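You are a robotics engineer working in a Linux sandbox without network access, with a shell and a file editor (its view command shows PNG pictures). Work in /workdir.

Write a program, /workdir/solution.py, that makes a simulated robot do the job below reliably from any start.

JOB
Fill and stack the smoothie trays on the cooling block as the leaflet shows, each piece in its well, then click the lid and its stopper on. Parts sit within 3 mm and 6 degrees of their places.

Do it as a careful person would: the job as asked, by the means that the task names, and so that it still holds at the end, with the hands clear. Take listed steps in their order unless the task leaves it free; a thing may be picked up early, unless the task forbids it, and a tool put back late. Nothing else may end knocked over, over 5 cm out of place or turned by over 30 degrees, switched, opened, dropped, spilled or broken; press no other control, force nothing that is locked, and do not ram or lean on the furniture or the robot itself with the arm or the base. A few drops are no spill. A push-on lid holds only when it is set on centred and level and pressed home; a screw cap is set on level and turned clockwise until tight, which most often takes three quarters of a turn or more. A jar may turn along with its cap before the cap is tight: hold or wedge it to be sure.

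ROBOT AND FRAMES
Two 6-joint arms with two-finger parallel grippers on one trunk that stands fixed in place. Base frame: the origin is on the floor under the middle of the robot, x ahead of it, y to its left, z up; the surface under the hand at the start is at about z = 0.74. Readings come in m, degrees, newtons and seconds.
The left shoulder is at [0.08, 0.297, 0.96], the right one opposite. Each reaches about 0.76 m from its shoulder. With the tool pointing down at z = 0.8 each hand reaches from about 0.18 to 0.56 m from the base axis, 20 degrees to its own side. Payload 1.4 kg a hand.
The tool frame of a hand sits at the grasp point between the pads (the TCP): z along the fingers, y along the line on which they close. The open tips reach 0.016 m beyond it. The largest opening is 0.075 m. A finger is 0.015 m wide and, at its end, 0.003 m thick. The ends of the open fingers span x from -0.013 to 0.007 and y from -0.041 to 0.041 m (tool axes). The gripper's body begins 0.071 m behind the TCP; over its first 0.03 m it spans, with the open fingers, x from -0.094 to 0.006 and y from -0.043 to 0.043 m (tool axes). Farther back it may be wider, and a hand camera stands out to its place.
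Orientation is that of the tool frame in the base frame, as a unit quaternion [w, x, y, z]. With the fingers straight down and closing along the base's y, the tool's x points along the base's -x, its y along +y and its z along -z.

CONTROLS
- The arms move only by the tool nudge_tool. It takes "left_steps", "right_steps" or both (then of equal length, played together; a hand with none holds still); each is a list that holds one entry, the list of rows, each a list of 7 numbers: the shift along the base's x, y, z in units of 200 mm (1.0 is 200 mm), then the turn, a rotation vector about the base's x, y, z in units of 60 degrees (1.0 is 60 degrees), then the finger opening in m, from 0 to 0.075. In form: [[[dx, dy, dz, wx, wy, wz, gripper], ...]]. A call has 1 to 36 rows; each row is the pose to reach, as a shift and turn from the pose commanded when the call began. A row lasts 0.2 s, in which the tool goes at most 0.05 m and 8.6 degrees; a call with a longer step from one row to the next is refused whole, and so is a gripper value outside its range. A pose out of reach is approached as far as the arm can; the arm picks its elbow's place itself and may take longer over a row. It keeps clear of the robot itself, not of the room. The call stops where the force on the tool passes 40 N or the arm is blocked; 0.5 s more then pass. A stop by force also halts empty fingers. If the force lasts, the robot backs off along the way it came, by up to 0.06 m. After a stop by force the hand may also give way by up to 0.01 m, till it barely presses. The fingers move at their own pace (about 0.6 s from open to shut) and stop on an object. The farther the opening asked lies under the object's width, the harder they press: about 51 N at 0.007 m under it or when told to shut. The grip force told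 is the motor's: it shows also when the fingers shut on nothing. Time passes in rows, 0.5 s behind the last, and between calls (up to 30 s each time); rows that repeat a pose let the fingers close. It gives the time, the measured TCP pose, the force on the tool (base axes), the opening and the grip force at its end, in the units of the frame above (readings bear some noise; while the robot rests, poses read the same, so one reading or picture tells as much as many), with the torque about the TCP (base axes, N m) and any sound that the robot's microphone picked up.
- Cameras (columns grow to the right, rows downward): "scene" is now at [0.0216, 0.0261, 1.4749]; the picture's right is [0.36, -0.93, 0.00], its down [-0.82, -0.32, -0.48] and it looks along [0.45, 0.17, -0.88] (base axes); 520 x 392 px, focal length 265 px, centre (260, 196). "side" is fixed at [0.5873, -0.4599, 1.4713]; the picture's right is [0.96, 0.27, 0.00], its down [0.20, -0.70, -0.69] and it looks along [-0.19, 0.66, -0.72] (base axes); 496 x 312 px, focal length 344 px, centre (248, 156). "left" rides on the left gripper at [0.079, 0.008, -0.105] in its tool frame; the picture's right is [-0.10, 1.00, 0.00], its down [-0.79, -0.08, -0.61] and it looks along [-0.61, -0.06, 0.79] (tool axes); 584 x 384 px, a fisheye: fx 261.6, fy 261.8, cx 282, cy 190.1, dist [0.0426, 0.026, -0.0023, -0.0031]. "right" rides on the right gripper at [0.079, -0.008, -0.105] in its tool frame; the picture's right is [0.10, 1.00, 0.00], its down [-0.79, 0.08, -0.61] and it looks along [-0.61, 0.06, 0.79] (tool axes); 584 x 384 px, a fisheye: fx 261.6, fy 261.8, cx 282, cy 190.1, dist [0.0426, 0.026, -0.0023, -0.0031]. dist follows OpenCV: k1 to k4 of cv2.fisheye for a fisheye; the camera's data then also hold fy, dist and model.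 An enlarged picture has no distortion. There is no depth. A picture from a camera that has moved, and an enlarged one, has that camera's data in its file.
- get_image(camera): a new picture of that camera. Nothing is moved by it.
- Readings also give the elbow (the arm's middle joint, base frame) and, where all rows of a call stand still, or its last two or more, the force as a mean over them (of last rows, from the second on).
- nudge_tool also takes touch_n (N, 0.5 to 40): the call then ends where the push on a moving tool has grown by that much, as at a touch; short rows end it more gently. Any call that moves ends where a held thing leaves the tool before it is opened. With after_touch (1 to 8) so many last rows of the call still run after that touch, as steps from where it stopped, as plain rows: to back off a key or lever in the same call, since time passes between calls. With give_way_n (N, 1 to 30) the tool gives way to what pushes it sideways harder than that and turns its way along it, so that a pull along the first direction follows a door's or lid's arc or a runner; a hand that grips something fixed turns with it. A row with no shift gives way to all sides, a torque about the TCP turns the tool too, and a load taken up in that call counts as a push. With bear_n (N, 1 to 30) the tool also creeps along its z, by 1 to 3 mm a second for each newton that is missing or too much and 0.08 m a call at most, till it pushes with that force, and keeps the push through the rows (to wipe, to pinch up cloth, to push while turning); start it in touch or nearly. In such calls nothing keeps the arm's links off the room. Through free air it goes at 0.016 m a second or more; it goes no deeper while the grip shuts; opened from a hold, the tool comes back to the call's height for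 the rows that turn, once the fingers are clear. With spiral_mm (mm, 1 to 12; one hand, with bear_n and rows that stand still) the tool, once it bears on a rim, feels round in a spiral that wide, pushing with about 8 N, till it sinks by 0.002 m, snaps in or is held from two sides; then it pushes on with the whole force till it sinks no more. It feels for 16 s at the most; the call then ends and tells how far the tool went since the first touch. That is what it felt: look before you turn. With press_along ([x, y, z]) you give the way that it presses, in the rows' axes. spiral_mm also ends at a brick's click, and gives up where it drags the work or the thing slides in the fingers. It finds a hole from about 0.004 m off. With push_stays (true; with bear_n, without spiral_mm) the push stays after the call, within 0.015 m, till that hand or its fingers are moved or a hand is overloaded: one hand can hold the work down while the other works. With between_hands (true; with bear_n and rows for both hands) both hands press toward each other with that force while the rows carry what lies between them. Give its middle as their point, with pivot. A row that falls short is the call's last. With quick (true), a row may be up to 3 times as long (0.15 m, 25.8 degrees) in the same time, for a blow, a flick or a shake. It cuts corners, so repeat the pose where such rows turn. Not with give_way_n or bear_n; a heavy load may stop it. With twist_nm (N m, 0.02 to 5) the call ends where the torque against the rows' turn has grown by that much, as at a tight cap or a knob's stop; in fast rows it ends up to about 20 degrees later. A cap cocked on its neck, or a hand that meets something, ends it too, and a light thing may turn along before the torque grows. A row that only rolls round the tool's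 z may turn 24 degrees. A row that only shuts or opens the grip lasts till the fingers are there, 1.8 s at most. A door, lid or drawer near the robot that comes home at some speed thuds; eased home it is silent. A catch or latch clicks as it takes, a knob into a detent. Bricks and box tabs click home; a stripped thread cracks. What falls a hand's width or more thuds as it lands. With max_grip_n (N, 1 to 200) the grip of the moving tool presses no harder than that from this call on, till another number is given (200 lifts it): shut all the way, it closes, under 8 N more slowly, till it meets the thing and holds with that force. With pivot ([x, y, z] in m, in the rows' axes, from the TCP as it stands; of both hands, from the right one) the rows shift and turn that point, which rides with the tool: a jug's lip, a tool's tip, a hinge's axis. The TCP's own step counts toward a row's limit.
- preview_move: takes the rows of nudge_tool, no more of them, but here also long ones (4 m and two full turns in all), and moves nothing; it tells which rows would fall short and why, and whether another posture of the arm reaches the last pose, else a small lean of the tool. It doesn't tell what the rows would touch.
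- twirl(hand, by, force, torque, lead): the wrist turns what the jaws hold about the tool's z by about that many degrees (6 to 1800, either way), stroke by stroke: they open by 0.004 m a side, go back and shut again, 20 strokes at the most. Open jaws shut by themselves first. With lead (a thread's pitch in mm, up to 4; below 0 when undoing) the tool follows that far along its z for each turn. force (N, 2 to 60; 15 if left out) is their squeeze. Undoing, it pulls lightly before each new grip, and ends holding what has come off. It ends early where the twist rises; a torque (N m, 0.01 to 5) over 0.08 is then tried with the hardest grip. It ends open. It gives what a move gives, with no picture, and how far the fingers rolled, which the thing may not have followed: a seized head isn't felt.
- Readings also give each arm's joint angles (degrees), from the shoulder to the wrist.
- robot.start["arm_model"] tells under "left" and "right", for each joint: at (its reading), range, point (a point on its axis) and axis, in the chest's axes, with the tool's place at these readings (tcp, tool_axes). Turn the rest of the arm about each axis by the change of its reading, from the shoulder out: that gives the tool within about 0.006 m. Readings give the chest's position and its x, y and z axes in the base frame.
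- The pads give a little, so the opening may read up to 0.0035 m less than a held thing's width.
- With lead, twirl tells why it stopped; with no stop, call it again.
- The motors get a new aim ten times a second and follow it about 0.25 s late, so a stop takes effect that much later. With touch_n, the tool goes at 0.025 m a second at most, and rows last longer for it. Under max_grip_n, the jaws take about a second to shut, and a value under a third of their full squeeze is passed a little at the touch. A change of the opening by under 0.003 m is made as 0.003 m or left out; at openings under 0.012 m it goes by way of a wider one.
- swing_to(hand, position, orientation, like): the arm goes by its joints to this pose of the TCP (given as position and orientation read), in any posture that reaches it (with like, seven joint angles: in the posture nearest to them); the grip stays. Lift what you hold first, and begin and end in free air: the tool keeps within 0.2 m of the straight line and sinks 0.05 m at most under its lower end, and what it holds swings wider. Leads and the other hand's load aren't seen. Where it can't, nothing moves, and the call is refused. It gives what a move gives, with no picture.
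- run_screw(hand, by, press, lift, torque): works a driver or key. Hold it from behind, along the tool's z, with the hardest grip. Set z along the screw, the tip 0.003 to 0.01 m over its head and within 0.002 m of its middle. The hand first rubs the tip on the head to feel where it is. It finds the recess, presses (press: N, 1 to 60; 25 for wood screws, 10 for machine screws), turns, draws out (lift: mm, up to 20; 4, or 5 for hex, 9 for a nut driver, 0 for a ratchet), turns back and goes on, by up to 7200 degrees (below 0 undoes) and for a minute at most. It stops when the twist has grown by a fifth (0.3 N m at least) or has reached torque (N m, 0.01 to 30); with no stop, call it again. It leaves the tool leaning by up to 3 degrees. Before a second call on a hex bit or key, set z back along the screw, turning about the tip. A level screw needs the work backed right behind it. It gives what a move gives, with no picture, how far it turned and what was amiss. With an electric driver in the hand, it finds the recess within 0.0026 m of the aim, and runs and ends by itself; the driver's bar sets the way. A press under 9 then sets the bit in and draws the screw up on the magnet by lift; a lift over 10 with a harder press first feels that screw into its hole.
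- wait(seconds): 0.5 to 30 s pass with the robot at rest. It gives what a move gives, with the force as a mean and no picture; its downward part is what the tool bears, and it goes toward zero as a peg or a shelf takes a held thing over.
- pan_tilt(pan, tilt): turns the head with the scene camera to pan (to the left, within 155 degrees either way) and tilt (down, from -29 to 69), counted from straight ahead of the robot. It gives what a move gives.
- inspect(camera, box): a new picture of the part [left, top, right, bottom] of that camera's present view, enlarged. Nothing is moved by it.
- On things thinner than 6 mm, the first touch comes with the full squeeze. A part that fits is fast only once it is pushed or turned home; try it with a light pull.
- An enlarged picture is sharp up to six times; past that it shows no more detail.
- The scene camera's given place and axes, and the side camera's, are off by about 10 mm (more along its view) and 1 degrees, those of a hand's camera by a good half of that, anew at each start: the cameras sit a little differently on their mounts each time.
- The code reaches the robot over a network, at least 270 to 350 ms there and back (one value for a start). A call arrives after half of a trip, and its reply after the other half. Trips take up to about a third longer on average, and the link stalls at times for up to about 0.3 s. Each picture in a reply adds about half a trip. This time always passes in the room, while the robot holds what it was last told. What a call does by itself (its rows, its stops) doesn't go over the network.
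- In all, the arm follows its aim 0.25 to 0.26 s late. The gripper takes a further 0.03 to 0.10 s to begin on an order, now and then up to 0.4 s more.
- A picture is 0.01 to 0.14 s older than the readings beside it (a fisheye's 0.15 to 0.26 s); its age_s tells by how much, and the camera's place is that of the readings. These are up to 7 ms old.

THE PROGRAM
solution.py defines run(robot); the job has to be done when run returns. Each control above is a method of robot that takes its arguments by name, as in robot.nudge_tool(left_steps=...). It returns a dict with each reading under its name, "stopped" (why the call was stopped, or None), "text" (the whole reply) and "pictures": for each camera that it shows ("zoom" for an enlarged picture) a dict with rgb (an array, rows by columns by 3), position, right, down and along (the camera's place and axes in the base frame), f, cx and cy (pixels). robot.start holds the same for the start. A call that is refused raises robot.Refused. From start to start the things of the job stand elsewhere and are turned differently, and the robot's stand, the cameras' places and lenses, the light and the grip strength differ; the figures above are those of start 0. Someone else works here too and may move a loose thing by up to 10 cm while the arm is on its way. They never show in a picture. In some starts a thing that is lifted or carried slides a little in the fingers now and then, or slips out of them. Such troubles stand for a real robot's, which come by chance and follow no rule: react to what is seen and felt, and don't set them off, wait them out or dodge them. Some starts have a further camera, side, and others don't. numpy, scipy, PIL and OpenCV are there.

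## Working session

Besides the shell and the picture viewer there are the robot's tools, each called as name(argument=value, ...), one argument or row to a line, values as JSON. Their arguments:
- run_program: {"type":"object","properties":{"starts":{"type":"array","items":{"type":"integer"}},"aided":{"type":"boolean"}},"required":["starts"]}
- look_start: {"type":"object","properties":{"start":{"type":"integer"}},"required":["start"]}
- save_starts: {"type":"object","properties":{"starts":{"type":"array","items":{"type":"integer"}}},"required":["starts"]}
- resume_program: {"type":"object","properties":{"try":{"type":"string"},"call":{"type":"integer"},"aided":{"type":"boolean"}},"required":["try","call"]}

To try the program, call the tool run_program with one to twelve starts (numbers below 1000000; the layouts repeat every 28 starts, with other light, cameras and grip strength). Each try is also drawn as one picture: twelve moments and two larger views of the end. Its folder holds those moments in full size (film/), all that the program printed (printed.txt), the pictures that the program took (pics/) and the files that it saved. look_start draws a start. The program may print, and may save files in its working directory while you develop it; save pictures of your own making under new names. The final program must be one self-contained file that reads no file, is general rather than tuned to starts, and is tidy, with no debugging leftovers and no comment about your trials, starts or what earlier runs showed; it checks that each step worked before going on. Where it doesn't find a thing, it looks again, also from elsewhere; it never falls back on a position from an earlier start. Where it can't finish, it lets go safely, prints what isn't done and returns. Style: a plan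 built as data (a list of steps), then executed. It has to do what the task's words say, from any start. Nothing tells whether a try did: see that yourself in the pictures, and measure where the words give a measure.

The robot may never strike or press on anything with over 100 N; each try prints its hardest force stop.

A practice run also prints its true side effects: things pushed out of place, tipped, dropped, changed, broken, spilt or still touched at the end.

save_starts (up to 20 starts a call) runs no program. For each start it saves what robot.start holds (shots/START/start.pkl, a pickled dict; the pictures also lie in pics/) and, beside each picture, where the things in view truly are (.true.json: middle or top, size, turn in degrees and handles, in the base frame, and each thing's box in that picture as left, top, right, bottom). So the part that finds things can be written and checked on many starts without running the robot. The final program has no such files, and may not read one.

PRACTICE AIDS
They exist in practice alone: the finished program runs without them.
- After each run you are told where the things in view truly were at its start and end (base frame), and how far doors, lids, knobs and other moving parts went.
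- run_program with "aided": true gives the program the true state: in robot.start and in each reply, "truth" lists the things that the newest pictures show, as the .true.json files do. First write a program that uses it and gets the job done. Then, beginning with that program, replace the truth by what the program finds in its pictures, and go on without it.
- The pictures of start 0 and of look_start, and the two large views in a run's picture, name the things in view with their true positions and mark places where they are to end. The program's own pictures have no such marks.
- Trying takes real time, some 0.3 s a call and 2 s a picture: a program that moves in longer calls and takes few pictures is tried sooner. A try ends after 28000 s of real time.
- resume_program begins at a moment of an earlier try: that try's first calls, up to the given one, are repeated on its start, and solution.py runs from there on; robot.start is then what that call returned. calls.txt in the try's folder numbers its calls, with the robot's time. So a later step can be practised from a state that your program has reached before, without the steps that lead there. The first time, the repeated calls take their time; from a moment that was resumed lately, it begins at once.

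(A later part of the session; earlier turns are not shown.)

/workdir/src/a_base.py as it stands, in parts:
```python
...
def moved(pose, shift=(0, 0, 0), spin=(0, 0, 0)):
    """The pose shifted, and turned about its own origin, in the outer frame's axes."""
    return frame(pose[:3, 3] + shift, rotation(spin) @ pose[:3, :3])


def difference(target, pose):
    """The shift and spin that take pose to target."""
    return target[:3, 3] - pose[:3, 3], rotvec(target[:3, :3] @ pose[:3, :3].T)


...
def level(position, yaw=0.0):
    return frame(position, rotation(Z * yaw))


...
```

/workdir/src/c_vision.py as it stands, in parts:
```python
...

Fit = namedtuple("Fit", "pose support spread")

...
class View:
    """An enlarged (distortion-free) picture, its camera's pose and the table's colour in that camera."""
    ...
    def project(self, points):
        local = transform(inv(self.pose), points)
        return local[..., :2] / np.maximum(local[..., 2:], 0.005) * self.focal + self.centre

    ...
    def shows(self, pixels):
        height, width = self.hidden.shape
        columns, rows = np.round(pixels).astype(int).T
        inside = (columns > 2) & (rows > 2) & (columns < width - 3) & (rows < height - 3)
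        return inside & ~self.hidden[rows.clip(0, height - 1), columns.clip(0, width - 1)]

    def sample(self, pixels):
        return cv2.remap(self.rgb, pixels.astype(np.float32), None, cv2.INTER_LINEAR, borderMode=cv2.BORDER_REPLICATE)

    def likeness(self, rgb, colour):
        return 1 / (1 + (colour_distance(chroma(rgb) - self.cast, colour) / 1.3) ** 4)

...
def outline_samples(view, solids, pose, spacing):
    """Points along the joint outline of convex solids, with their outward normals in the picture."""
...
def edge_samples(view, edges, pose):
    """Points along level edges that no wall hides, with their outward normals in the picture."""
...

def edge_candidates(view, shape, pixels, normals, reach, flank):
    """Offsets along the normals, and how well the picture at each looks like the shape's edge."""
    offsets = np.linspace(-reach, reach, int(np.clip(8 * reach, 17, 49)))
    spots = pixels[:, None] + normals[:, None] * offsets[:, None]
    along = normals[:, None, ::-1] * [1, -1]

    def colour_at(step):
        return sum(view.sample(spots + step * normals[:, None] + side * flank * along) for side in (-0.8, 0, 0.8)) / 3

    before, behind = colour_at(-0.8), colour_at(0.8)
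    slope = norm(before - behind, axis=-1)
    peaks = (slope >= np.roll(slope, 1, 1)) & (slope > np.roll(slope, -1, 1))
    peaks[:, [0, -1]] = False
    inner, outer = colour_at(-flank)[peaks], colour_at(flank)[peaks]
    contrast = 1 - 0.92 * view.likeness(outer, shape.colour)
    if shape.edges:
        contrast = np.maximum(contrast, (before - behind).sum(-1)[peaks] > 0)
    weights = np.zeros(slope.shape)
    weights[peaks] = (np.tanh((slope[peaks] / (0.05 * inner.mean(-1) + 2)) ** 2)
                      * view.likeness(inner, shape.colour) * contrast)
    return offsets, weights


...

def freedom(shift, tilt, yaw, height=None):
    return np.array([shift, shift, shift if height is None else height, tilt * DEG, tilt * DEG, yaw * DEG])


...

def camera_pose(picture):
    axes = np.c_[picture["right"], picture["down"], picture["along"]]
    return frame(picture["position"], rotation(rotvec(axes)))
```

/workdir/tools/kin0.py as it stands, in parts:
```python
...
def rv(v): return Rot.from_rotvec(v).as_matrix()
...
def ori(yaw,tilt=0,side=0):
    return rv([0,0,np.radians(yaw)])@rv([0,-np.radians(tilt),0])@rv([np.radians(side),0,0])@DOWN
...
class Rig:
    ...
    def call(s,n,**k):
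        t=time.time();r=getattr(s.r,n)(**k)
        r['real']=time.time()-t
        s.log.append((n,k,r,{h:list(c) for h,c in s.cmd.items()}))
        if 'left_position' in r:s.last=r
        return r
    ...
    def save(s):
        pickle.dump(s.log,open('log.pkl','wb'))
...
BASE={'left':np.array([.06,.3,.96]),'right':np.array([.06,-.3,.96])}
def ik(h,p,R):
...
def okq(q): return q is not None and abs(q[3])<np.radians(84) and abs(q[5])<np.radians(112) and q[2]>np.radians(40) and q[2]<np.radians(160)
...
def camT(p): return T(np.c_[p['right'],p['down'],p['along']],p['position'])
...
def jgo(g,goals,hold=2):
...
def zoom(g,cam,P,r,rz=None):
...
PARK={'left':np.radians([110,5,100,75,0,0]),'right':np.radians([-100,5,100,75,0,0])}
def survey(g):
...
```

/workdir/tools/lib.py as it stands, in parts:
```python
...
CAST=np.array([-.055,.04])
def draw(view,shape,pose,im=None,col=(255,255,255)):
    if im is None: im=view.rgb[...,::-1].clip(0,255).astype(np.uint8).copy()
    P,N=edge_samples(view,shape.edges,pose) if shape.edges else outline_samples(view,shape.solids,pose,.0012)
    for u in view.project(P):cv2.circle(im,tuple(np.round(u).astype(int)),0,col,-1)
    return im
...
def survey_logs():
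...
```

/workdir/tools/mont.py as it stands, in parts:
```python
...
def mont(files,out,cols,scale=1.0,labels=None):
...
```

View /workdir/start0/pics/000_scene.png

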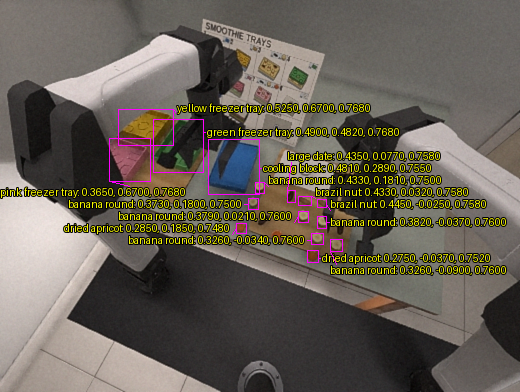

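```bash
cd /workdir/tools && cat mont.py && cat > /tmp/a.py <<'E'
from lib import *
for s,start,tr,Zs in survey_logs():
    if s=='2':
        ims=[z[1]['rgb'][...,::-1] for z in Zs]
        mont(ims[:10],'/workdir/v/a.png',3)
        mont(ims[10:25],'/workdir/v/b.png',4,0.7)
        mont(ims[25:35],'/workdir/v/c.png',4,0.7)
E
PYTHONPATH=. python3 /tmp/a.py
```

```text
import sys,cv2,numpy as np
def mont(files,out,cols,scale=1.0,labels=None):
    ims=[cv2.imread(f) if isinstance(f,str) else f for f in files]
    ims=[cv2.resize(i,None,fx=scale,fy=scale,interpolation=cv2.INTER_AREA if scale<1 else cv2.INTER_CUBIC) for i in ims]
    h=max(i.shape[0] for i in ims);w=max(i.shape[1] for i in ims)
    rows=-(-len(ims)//cols)
    M=np.zeros((rows*h,cols*w,3),np.uint8)
    for k,i in enumerate(ims):
        y,x=k//cols*h,k%cols*w
        M[y:y+i.shape[0],x:x+i.shape[1]]=i
        l=labels[k] if labels else (files[k][-28:] if isinstance(files[k],str) else str(k))
        cv2.putText(M,l,(x+3,y+12),0,0.4,(0,0,0),3);cv2.putText(M,l,(x+3,y+12),0,0.4,(0,255,255),1)
    cv2.imwrite(out,M)
if __name__=='__main__':
    mont(sys.argv[4:],sys.argv[1],int(sys.argv[2]),float(sys.argv[3]))Traceback (most recent call last):
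  File "/tmp/a.py", line 1, in <module>
    from lib import *
  File "/workdir/tools/lib.py", line 2, in <module>
    for _f in sorted(glob.glob('/workdir/src/[a-z]_*.py')): exec(compile(open(_f).read(),_f,'exec'))
                                                            ~~~~^^^^^^^^^^^^^^^^^^^^^^^^^^^^^^^^^^^^
  File "/workdir/src/a_base.py", line 11, in <module>
    import cv2
ModuleNotFoundError: No module named 'cv2'
```

View /workdir/v/a.png

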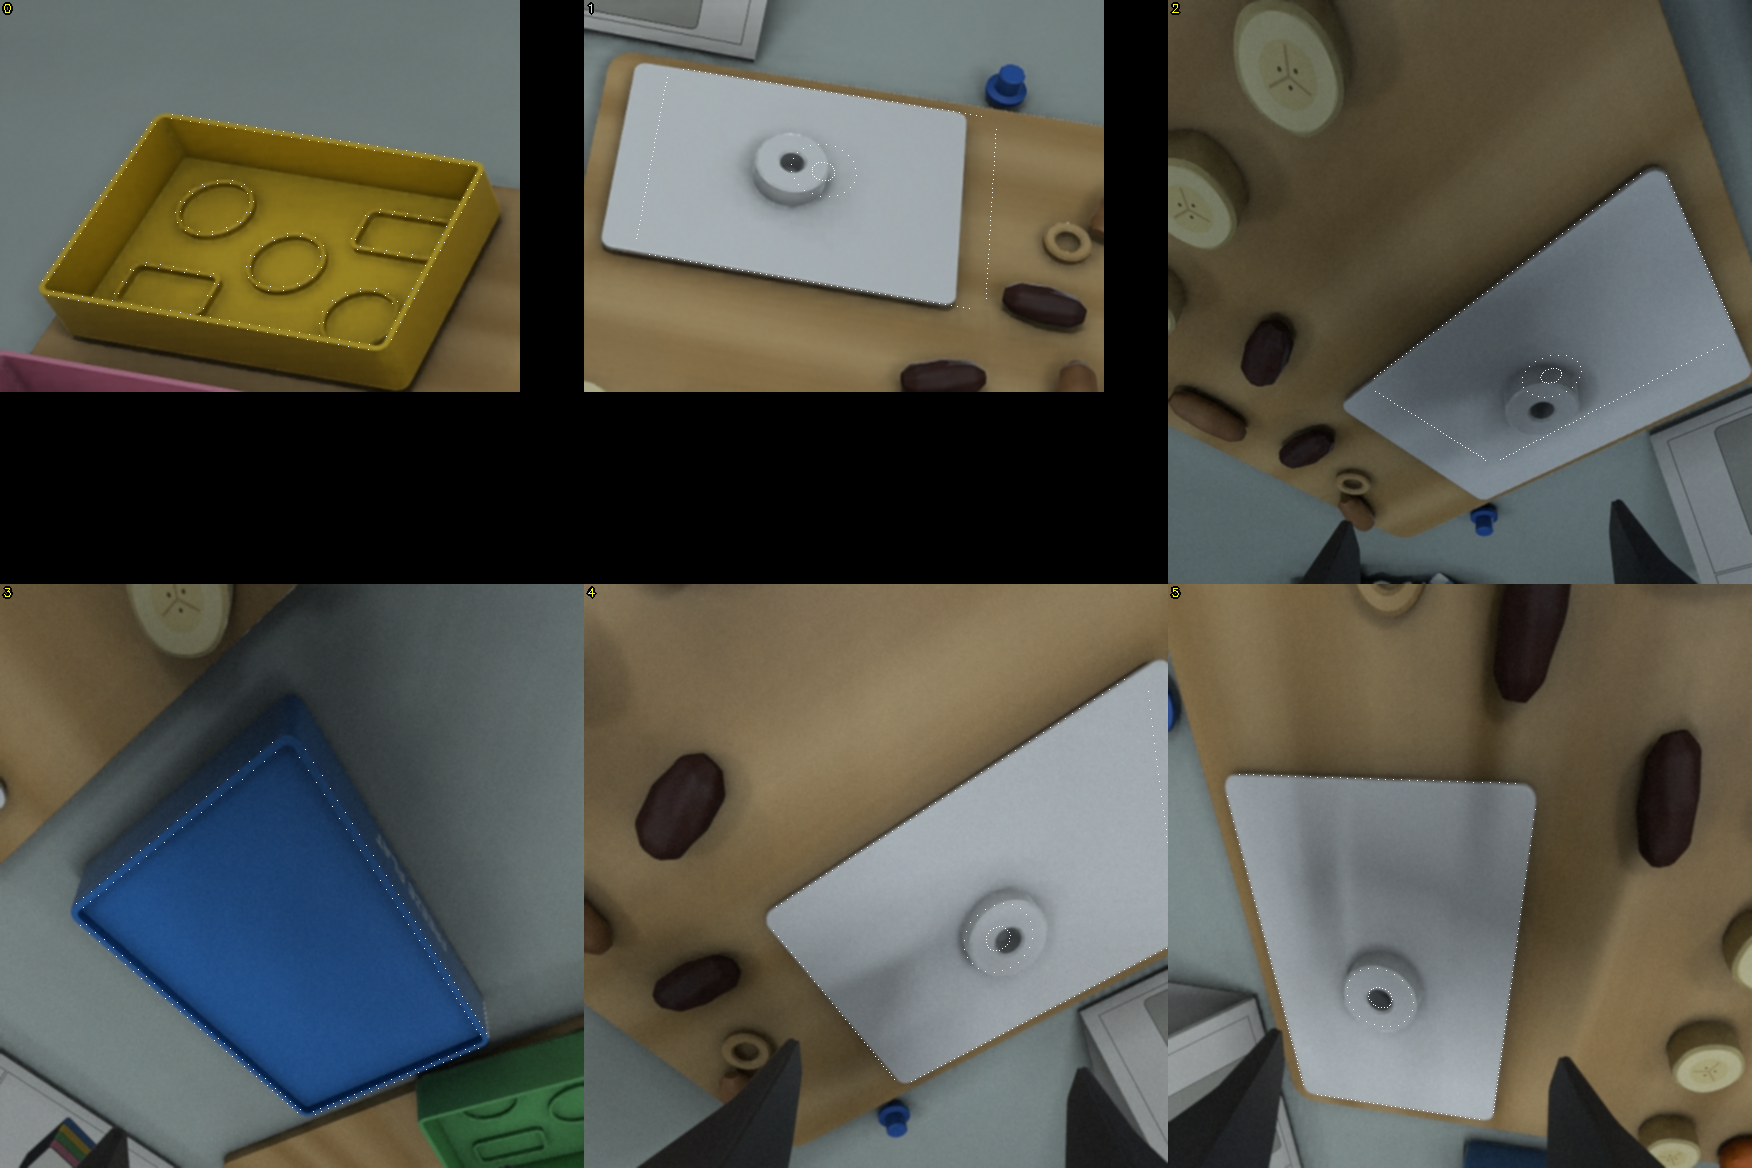

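View /workdir/v/b.png

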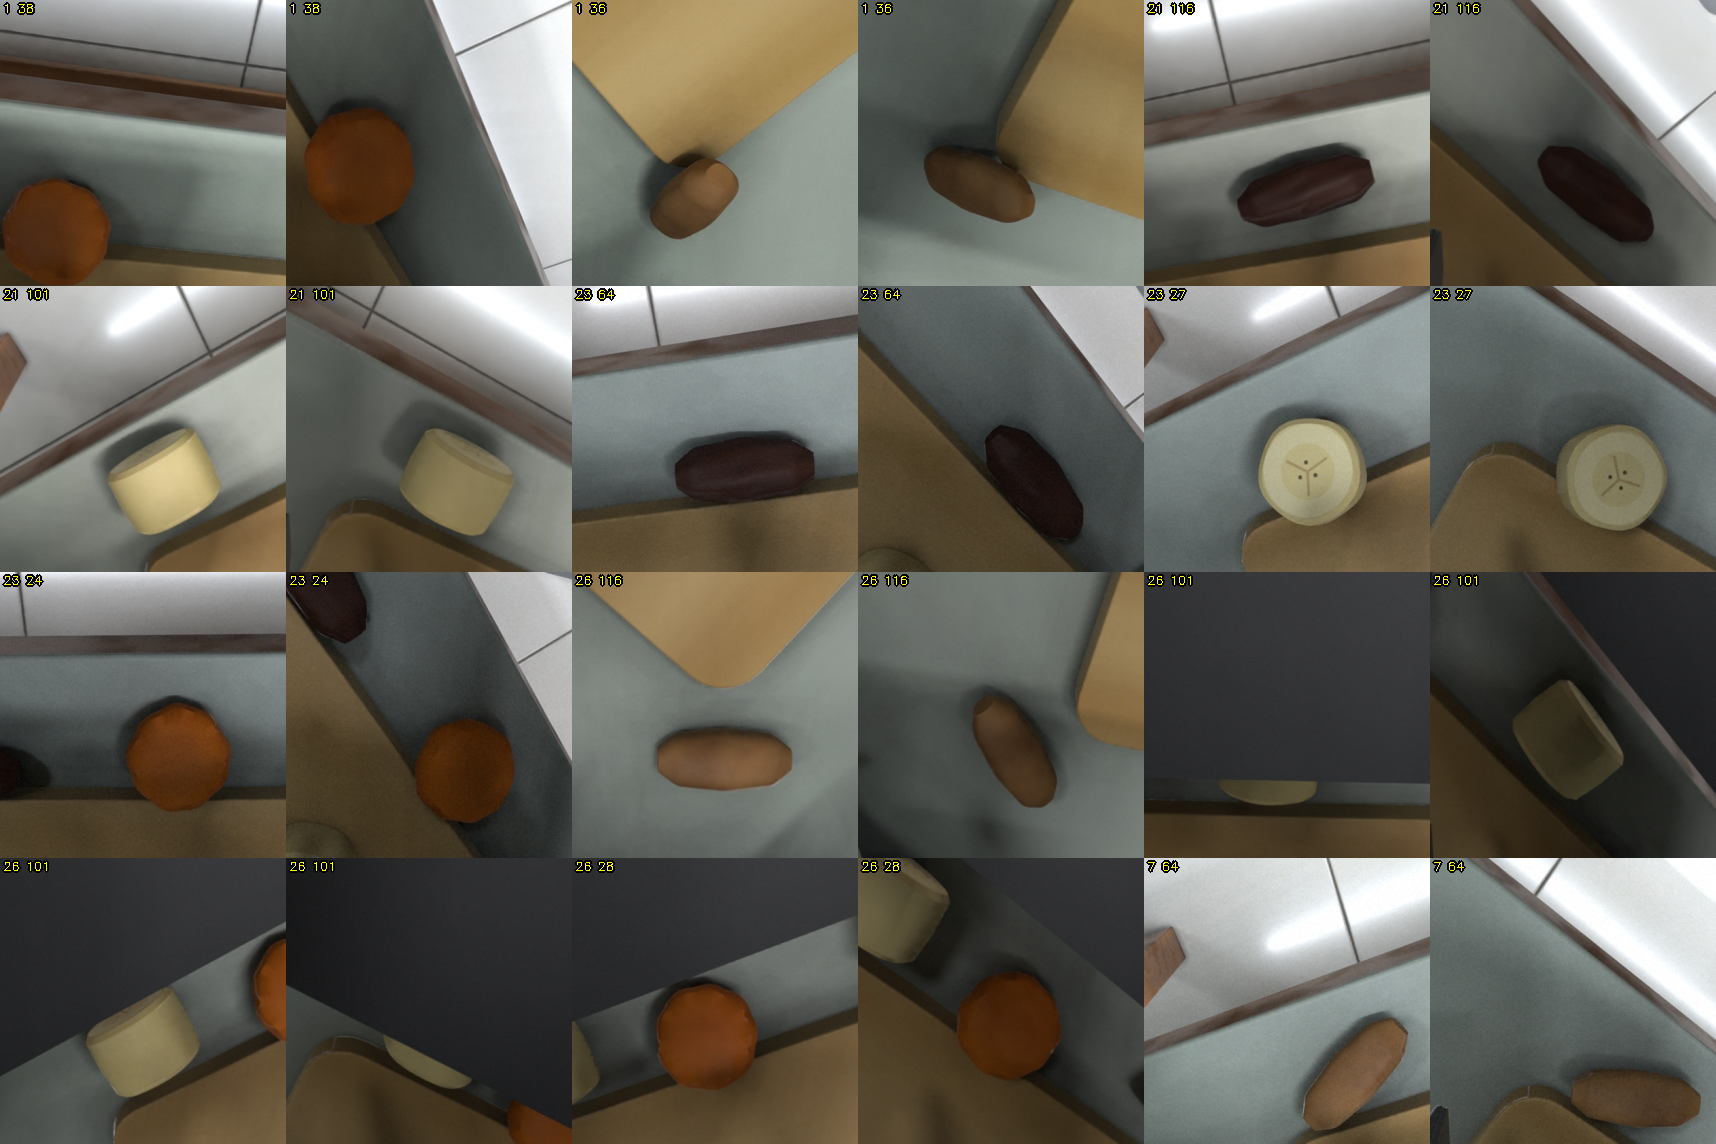

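View /workdir/v/c.png

```text
The path /workdir/v/c.png does not exist. Please provide a valid path.
```

```bash
cd /workdir && echo $PYTHONPATH && cat > tools/r <<'E'
#!/bin/bash
# run python (stdin or file) with tools on the path, from /workdir
cd /workdir; export PYTHONPATH=$PYTHONPATH:/workdir/tools OMP_NUM_THREADS=1 OPENBLAS_NUM_THREADS=1; exec python3 "${@:--}"
E
chmod +x tools/r
tools/r <<'E'
from lib import *
for s,start,tr,Zs in survey_logs():
    if s=='2':
        ims=[z[1]['rgb'][...,::-1] for z in Zs]
        mont(ims[:3]+ims[7:10],'/workdir/v/a.png',3)
        mont(ims[10:16]+ims[25:27],'/workdir/v/b.png',4,0.7)
E
```

```text
(no output)
```

View /workdir/v/a.png

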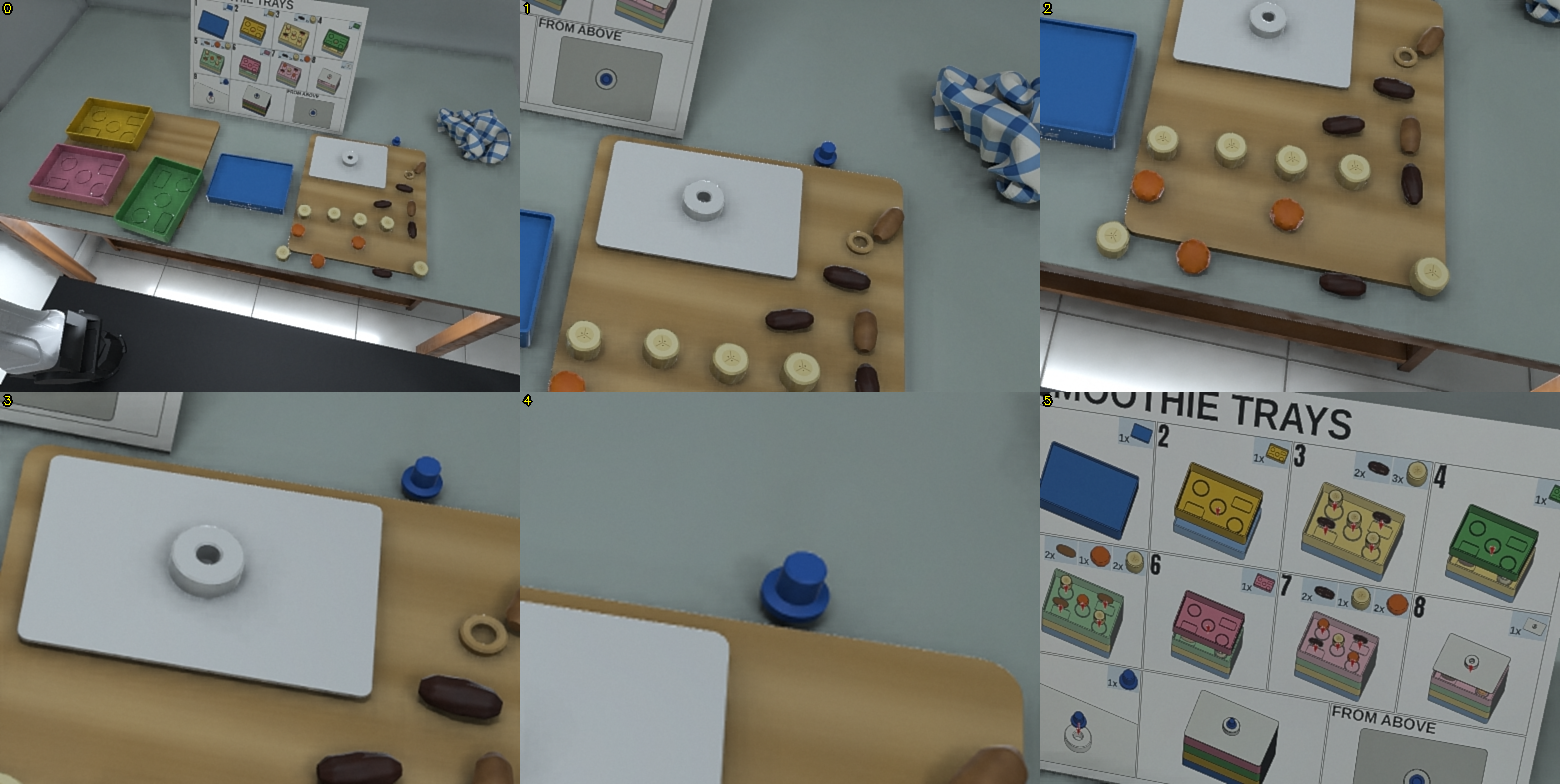

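View /workdir/v/b.png

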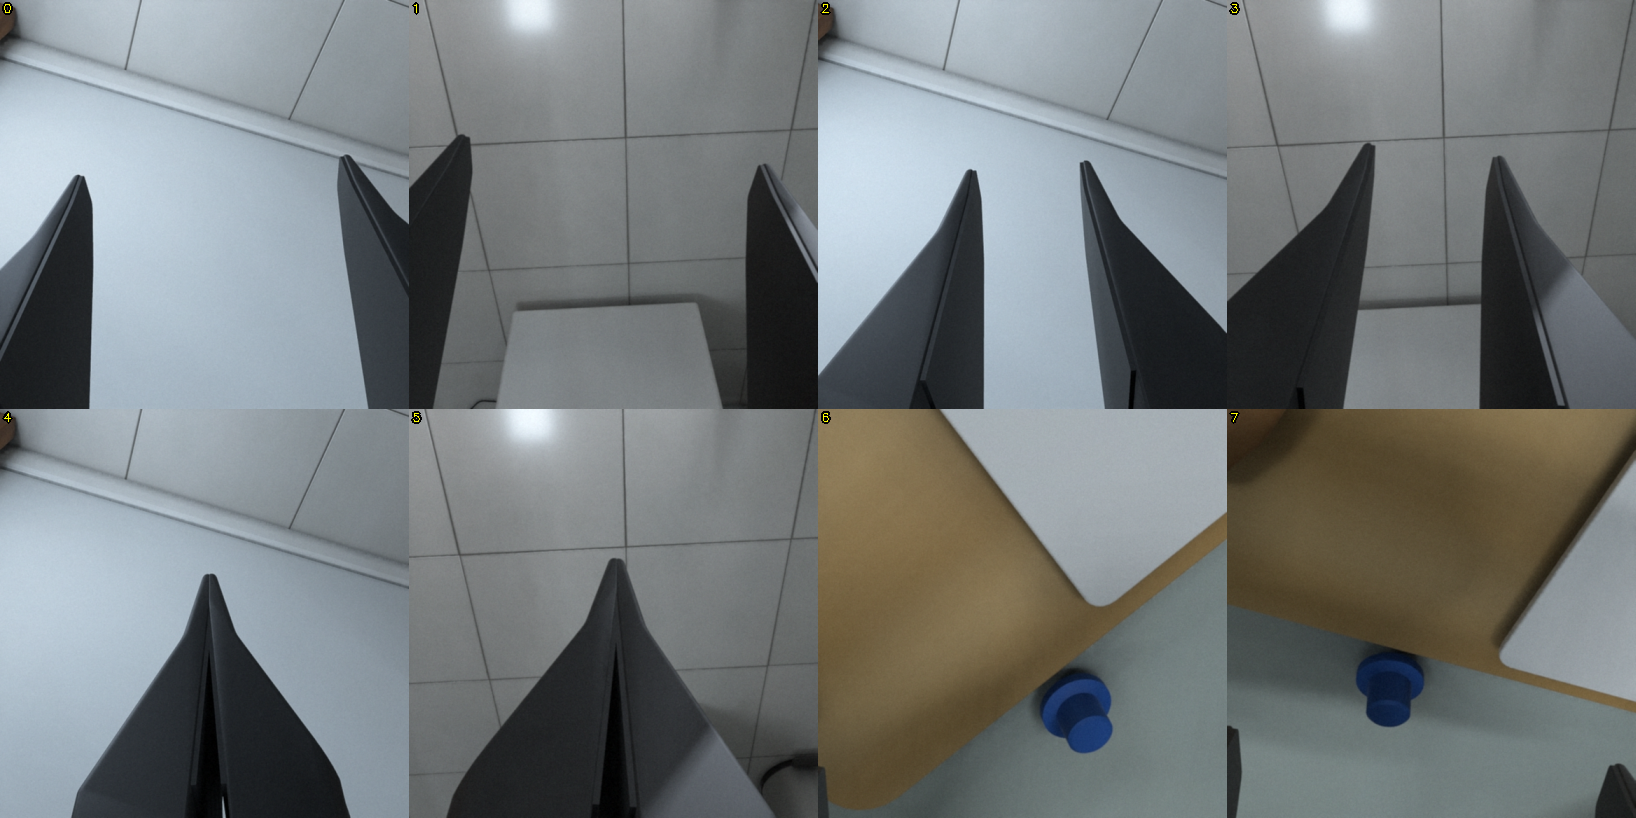

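```bash
cd /workdir && tools/r <<'E'
s=open('src/c_vision.py').read()
a=s.index('def edge_candidates');b=s.index('def freedom(')
new='''def edge_candidates(view, shape, pixels, normals, reach, flank, keep=5):
    """For each sample the likeliest offsets of the shape's edge along its normal, and their weights."""
    steps = np.linspace(-reach, reach, int(np.clip(4 * reach, 17, 101)))
    spots = pixels[:, None] + normals[:, None] * steps[:, None]
    along = normals[:, None, ::-1] * [1, -1]

    def colour_at(step):
        return sum(view.sample(spots + step * normals[:, None] + side * flank * along) for side in (-0.8, 0, 0.8)) / 3

    before, behind = colour_at(-0.8), colour_at(0.8)
    slope = norm(before - behind, axis=-1)
    rise, fall = slope - np.roll(slope, 1, 1), slope - np.roll(slope, -1, 1)
    peaks = (rise >= 0) & (fall > 0)
    peaks[:, [0, -1]] = False
    inner, outer = colour_at(-flank)[peaks], colour_at(flank)[peaks]
    contrast = 1 - 0.92 * view.likeness(outer, shape.colour)
    if shape.edges:
        contrast = np.maximum(contrast, (before - behind).sum(-1)[peaks] > 0)
    weights = np.zeros(slope.shape)
    weights[peaks] = (np.tanh((slope[peaks] / (0.05 * inner.mean(-1) + 2)) ** 2)
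                      * view.likeness(inner, shape.colour) * contrast)
    offsets = steps + peaks * (steps[1] - steps[0]) * 0.5 * (rise - fall) / (np.abs(rise + fall) + 1e-6)
    best = np.argsort(-weights, axis=1)[:, :keep]
    return np.take_along_axis(offsets, best, 1), np.take_along_axis(weights, best, 1)


def edge_terms(view, shape, pose, reach):
    """What one view offers to a fit: how each edge sample moves with the pose, and its candidates."""
    if shape.edges:
        points, normals = edge_samples(view, shape.edges, pose)
    else:
        points, normals = outline_samples(view, shape.solids, pose, 0.0012)
    pixels = view.project(points)
    shown = view.shows(pixels)
    if shown.sum() < 8:
        return None
    points, normals, pixels = points[shown], normals[shown], pixels[shown]
    scale = view.scale(pose[:3, 3])
    by_shift = np.stack([((view.project(points + 1e-5 * axis) - pixels) * normals).sum(1) for axis in (X, Y, Z)], 1) * 1e5
    jacobian = np.hstack([by_shift, np.cross(points - pose[:3, 3], by_shift)])
    noise = max(0.5, scale * (0.00015 if shape.edges else 0.00025))
    reach = max(reach * scale, 4 * noise)
    offsets, weights = edge_candidates(view, shape, pixels, normals, reach, np.clip(0.0008 * scale, 1.5, 3.5))
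    return jacobian, normals, offsets, weights, reach, noise


def best_change(terms, stiffness, gone, guesses):
    """From several guesses, climb to the change of pose that brings most samples onto a candidate edge."""
    changes = guesses
    for width in np.geomspace(0.35, 0.08, 8):
        system, pull, support = np.diag(stiffness)[None], -stiffness * gone, 0
        for jacobian, offsets, weights, reach, noise in terms:
            sigma = max(width * reach, noise)
            near = weights * np.exp(-0.5 * np.minimum(((offsets - (changes @ jacobian.T)[..., None]) / sigma) ** 2, 60))
            total = near.sum(-1) + 1e-9
            trust = total / (total + 0.3) / (2 * sigma) ** 2
            system = system + jacobian.T @ (jacobian * trust[..., None])
            pull = pull + (trust * (near * offsets).sum(-1) / total) @ jacobian
            support = support + near.max(-1).mean(-1) / len(terms)
        changes = np.linalg.solve(system, pull[..., None])[..., 0]
    best = np.argmax(support - 0.005 * (gone + changes) ** 2 @ stiffness)
    return changes[best], float(support[best]), system[best]


def fit(views, shape, start, freedom, reach, slack=0.0015):
    """Fit a shape's pose to the edges in some views.

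    freedom: how far the pose may lie from start (three shifts, three spins); reach: how far edges are sought;
    slack: how far the views after the first may be displaced. support is the share of edges that were found.
    """
    pose, count = start, 4 + 2 * len(views)
    freedom = np.r_[freedom, [slack] * (count - 6)]
    lever = np.r_[1, 1, 1, [shape.radius] * 3, [1] * (count - 6)]
    step, support, system = np.zeros(count), 0.0, None
    scatter = np.random.default_rng(0).normal(size=(24, count)) * (np.arange(24) > 0)[:, None]
    for reach in [reach * 0.4 ** k for k in range(6) if k < 2 or reach * 0.4 ** k > 0.0007] + [0]:
        terms = []
        for index, view in enumerate(views):
            centre, shift = view.centre, np.zeros((2, count))
            if index:
                shift[:, 4 + 2 * index:6 + 2 * index] = view.scale(pose[:3, 3]) * np.eye(2)
            view.centre = centre + shift @ step
            term = edge_terms(view, shape, pose, reach)
            view.centre = centre
            if term:
                terms.append((np.pad(term[0], ((0, 0), (0, count - 6))) + term[1] @ shift, *term[2:]))
        if not terms:
            return Fit(pose, 0.0, np.diag(freedom[:6] ** 2))
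        guesses = scatter[:24 if reach > 0.0025 else 1] * np.minimum(freedom, 0.4 * reach / lever)
        gone = np.r_[np.concatenate(difference(pose, start)), step[6:]]
        change, support, system = best_change(terms, freedom ** -2, gone, guesses)
        pose, step = moved(pose, change[:3], change[3:6]), step + change
    return Fit(pose, support, inv(system)[:6, :6])


'''
s=s[:a]+new+s[b:]
s=s.replace('"pose support spread"','"pose support covariance"')
s=s.replace('def camera_pose(picture):','''def from_above(view, centre, half, z, cell):
    """The picture laid onto a level square of the world (rows along y, columns along x), and its points."""
    steps = np.arange(-half, half + cell / 2, cell)
    points = np.stack([*np.meshgrid(centre[0] + steps, centre[1] + steps), np.full((len(steps),) * 2, z)], -1)
    return view.sample(view.project(points)), points


def lid_guesses(view, centre, half, z, cell=0.0025, count=4):
    """Level poses at which a bright, colourless rectangle of the lid's size stands out."""
    rgb, points = from_above(view, centre, half, z, cell)
    pale = np.log(rgb.min(-1) + 8) + 0.2 * view.likeness(rgb, "grey")
    long, short = np.round(RIM_HALF / cell).astype(int)
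    found = []
    for degrees in range(0, 180, 3):
        warp = cv2.getRotationMatrix2D(((len(pale) - 1) / 2,) * 2, degrees, 1)
        turned = cv2.warpAffine(pale, warp, pale.shape, borderMode=cv2.BORDER_REPLICATE)
        score = 1
        for axis, offset, window in ((1, long, (1, 2 * short)), (0, short, (2 * long, 1))):
            drop = np.roll(turned, 1, axis) - np.roll(turned, -1, axis)
            for sign in (1, -1):
                side = cv2.blur(np.tanh(sign * drop / 0.15), window).clip(0, 1)
                score = score * (0.1 + np.roll(side, -sign * offset, axis))
        _, best, _, spot = cv2.minMaxLoc(score)
        column, row = np.round(cv2.invertAffineTransform(warp) @ [*spot, 1]).astype(int).clip(0, len(pale) - 1)
        found.append((best, level(points[row, column], degrees * DEG)))
    return [pose for _, pose in sorted(found, key=lambda entry: -entry[0])[:count]]


def camera_pose(picture):''')
open('src/c_vision.py','w').write(s)
E
cat > tools/t1.py <<'E'
from lib import *
NM={'cooling':'block','yellow':'yellow tray','green':'green tray','pink':'pink tray'}
out={};ims=[];lab=[]
for s,start,tr,Zs in survey_logs():
    TT={NM[t['name'].split()[0]]:level((*t['centre'][:2],t['foot_top_z'][1]),t['yaw']*DEG) for t in tr if t['size'][0]>.1}
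    aims={k:Zs[3+i][2] for i,k in enumerate(list(NM.values())+['lid'])}
    obs=[];t0=time.time();line=''
    p=Zs[0][1];ov=View(p,camera_pose(p),CAST);G=dict(TT);G['lid']=lid_guesses(ov,(.48,-.03),.36,.757)[0]
    for cam,p,aim,last in Zs:
        k=[k for k,a in aims.items() if aim is not None and np.allclose(a,aim)]
        if not k:continue
        k=k[0];v=View(p,camera_pose(p),CAST);sh=SHAPES[k]
        f=fit([v],sh,G[k],freedom(.02,4,5),.03)
        if cam=='scene' and k=='lid':G[k]=moved(f.pose,TT['block'][:3,3]-obs[0][3].dot(obs[0][2])[:3,3])
        obs.append((cam,k,inv(v.pose)@f.pose,v.pose,last,f.support,p,f.covariance));line+=' %s%s %.2f'%(cam[0],k[0],f.support)
        if f.support<.55:ims.append(draw(v,sh,f.pose));lab.append(s+line[-8:])
    print(s,line,round(time.time()-t0,1));out[s]=(start,TT,obs)
pickle.dump(out,open('/tmp/obs.pkl','wb'))
mont(ims[:12],'v/a.png',4,.75,lab)
E
tools/r tools/t1.py
```

```text
1  sb 0.83 sy 0.76 sg 0.78 sp 0.80 sl 0.78 lp 0.73 lg 0.63 lb 0.74 lb 0.85 lb 0.79 ll 0.57 rb 0.88 rl 0.80 rl 0.76 1.1
10  sb 0.88 sy 0.84 sg 0.79 sp 0.79 sl 0.51 lp 0.71 lg 0.69 lb 0.75 lb 0.80 lb 0.79 ll 0.72 rb 0.86 rl 0.74 rl 0.69 1.1
11  sb 0.80 sy 0.83 sg 0.79 sp 0.81 sl 0.71 lp 0.78 lg 0.71 lb 0.72 lb 0.89 lb 0.77 ll 0.79 rb 0.86 rl 0.80 rl 0.73 1.0
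12  sb 0.86 sy 0.83 sg 0.70 sp 0.75 sl 0.34 lp 0.17 lg 0.24 lb 0.72 lb 0.84 lb 0.71 ll 0.09 rb 0.85 rl 0.13 rl 0.09 1.0
15  sb 0.93 sy 0.82 sg 0.81 sp 0.80 sl 0.80 lp 0.73 lg 0.68 lb 0.75 lb 0.77 lb 0.71 ll 0.72 rb 0.75 rl 0.73 rl 0.72 1.0
2  sb 0.92 sy 0.77 sg 0.77 sp 0.82 sl 0.77 lp 0.65 lg 0.49 lb 0.69 lb 0.89 lb 0.73 ll 0.48 rb 0.83 rl 0.72 rl 0.75 1.0
21  sb 0.86 sy 0.80 sg 0.79 sp 0.82 sl 0.78 lp 0.77 lg 0.68 lb 0.75 lb 0.91 lb 0.77 ll 0.67 rb 0.86 rl 0.66 rl 0.53 1.1
23  sb 0.90 sy 0.83 sg 0.81 sp 0.84 sl 0.81 lp 0.72 lg 0.68 lb 0.73 lb 0.86 lb 0.77 ll 0.78 rb 0.82 rl 0.83 rl 0.73 1.1
26  sb 0.85 sy 0.79 sg 0.82 sp 0.85 sl 0.81 lp 0.78 lg 0.75 lb 0.75 lb 0.82 lb 0.72 ll 0.78 rb 0.81 rl 0.80 rl 0.77 1.1
27  sb 0.94 sy 0.84 sg 0.79 sp 0.82 sl 0.64 lp 0.75 lg 0.68 lb 0.74 lb 0.77 lb 0.75 ll 0.79 rb 0.30 rl 0.77 rl 0.78 1.1
7  sb 0.90 sy 0.80 sg 0.82 sp 0.83 sl 0.80 lp 0.76 lg 0.73 lb 0.67 lb 0.86 lb 0.77 ll 0.77 rb 0.44 rl 0.79 rl 0.71 1.1
8  sb 0.88 sy 0.84 sg 0.78 sp 0.83 sl 0.58 lp 0.76 lg 0.68 lb 0.78 lb 0.86 lb 0.78 ll 0.70 rb 0.85 rl 0.35 rl 0.31 1.1
```

View /workdir/v/a.png

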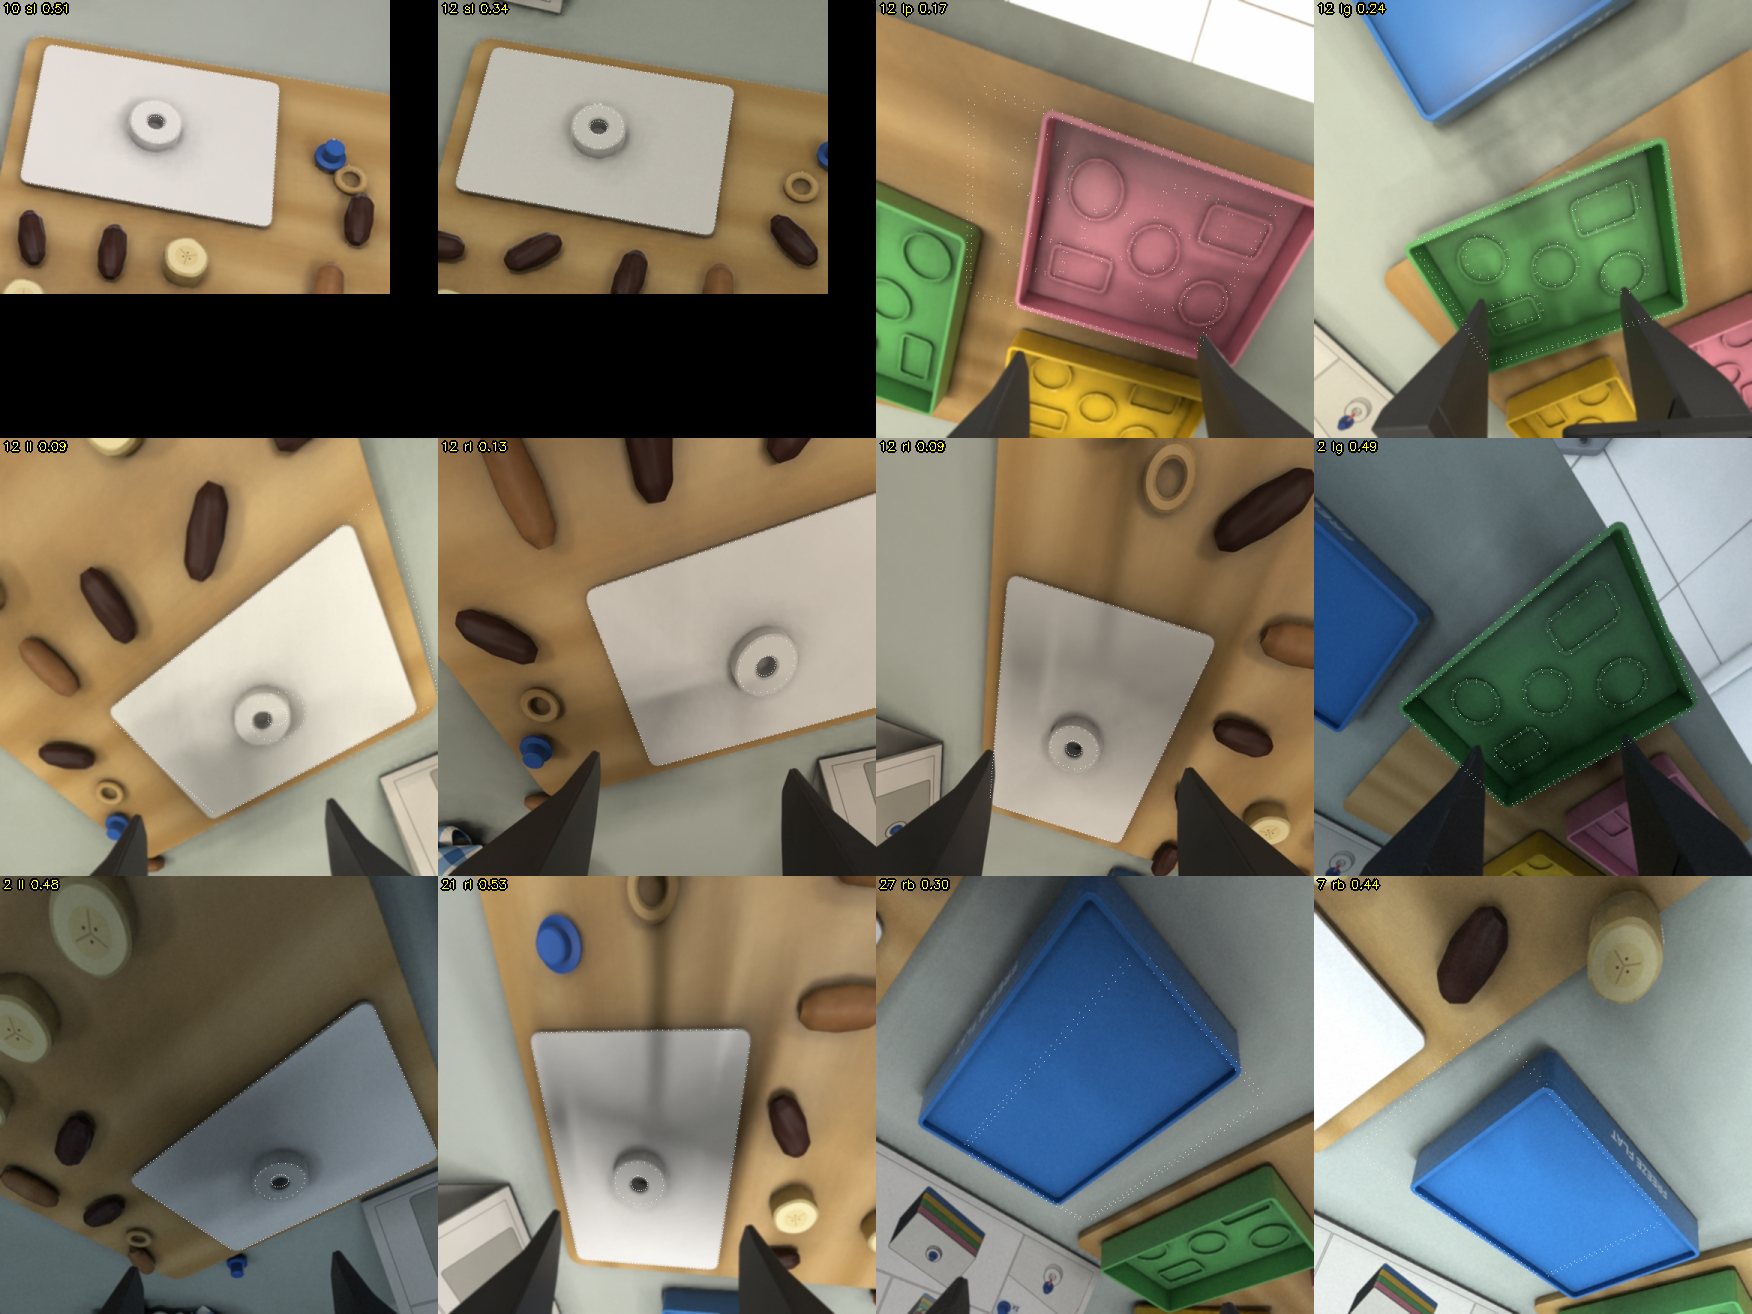

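```bash
cd /workdir && cat > /tmp/e.py <<'E'
def run(robot):
    g=Rig(robot);rng=np.random.default_rng(1)
    try:
        c=survey(g)
        big={t['name'].split()[0]:np.array([*t['centre'][:2],t['foot_top_z'][1]]) for t in g.tr if t['size'][0]>.1}
        big['lid']=g.lid
        for k,P in big.items(): zoom(g,'scene',P,.13)['what']=k
        for gap in(.05,.025,0,.075):
            g.call('nudge_tool',left_steps=[[[0,0,0,0,0,0,gap]]*3],right_steps=[[[0,0,0,0,0,0,gap]]*3])
            for h in('left','right'): g.call('inspect',camera=h,box=[162,120,402,360])['what']='fingers'
        for h,names in(('left',['cooling','green','pink','lid','yellow','cooling']),('right',['lid','cooling','lid'])):
            n=0
            for trial in range(400):
                k=names[trial%len(names)];P=big[k];v=P-BASE[h];az=np.degrees(np.arctan2(v[1],v[0]))
                for _ in range(30):
                    R=ori(az,rng.uniform(-10,35),rng.uniform(-15,15))@rv([0,0,np.radians(rng.uniform(-100,100))])
                    p=P-rng.uniform(.075,.15)*R[:,2]+rng.uniform(-.03,.04)*R[:,0];q=ik(h,p,R)
                    if okq(q) and p[0]<.55 and p[1]<.66 and p[0]>.25 and (p+.11*R[:,0]-.09*R[:,2])[2]>.87:break
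                else:continue
                mid=q+np.radians(rng.choice([-5,5],6));mid[3]=min(mid[3],np.radians(86))
                jgo(g,{h:mid},0);jgo(g,{h:q});zoom(g,h,P,.135)['what']=k;n+=1
                if n>=22:break
            jgo(g,{h:PARK[h]})
        g.call('pan_tilt',pan=12,tilt=45);r=g.call('get_image',camera='scene');g.sceneT=camT(r['pictures']['scene'])
        P=np.array([.36,-.02,1.12]);d=P+[0,.06,0]-g.sceneT[:3,3];d/=np.linalg.norm(d);z=np.array([.5,-1,.3]);z-=d*(z@d);z/=np.linalg.norm(z)
        for x in(d,np.cross(d,z),-np.cross(d,z)):
            R=np.c_[x,np.cross(z,x),z];q=ik('left',P,R);print(q is not None and np.degrees(q).round())
            if q is not None and abs(q[5])<2.0 and abs(q[3])<1.5:
                g.cmd['left'][2]=.03;jgo(g,{'left':q});zoom(g,'scene',P-.08*z,.16)['what']='hand';zoom(g,'scene',P-.02*z,.06)['what']='hand'
    finally: g.save()
E
cat tools/kin0.py /tmp/e.py > solution.py
```

```text
(no output)
```

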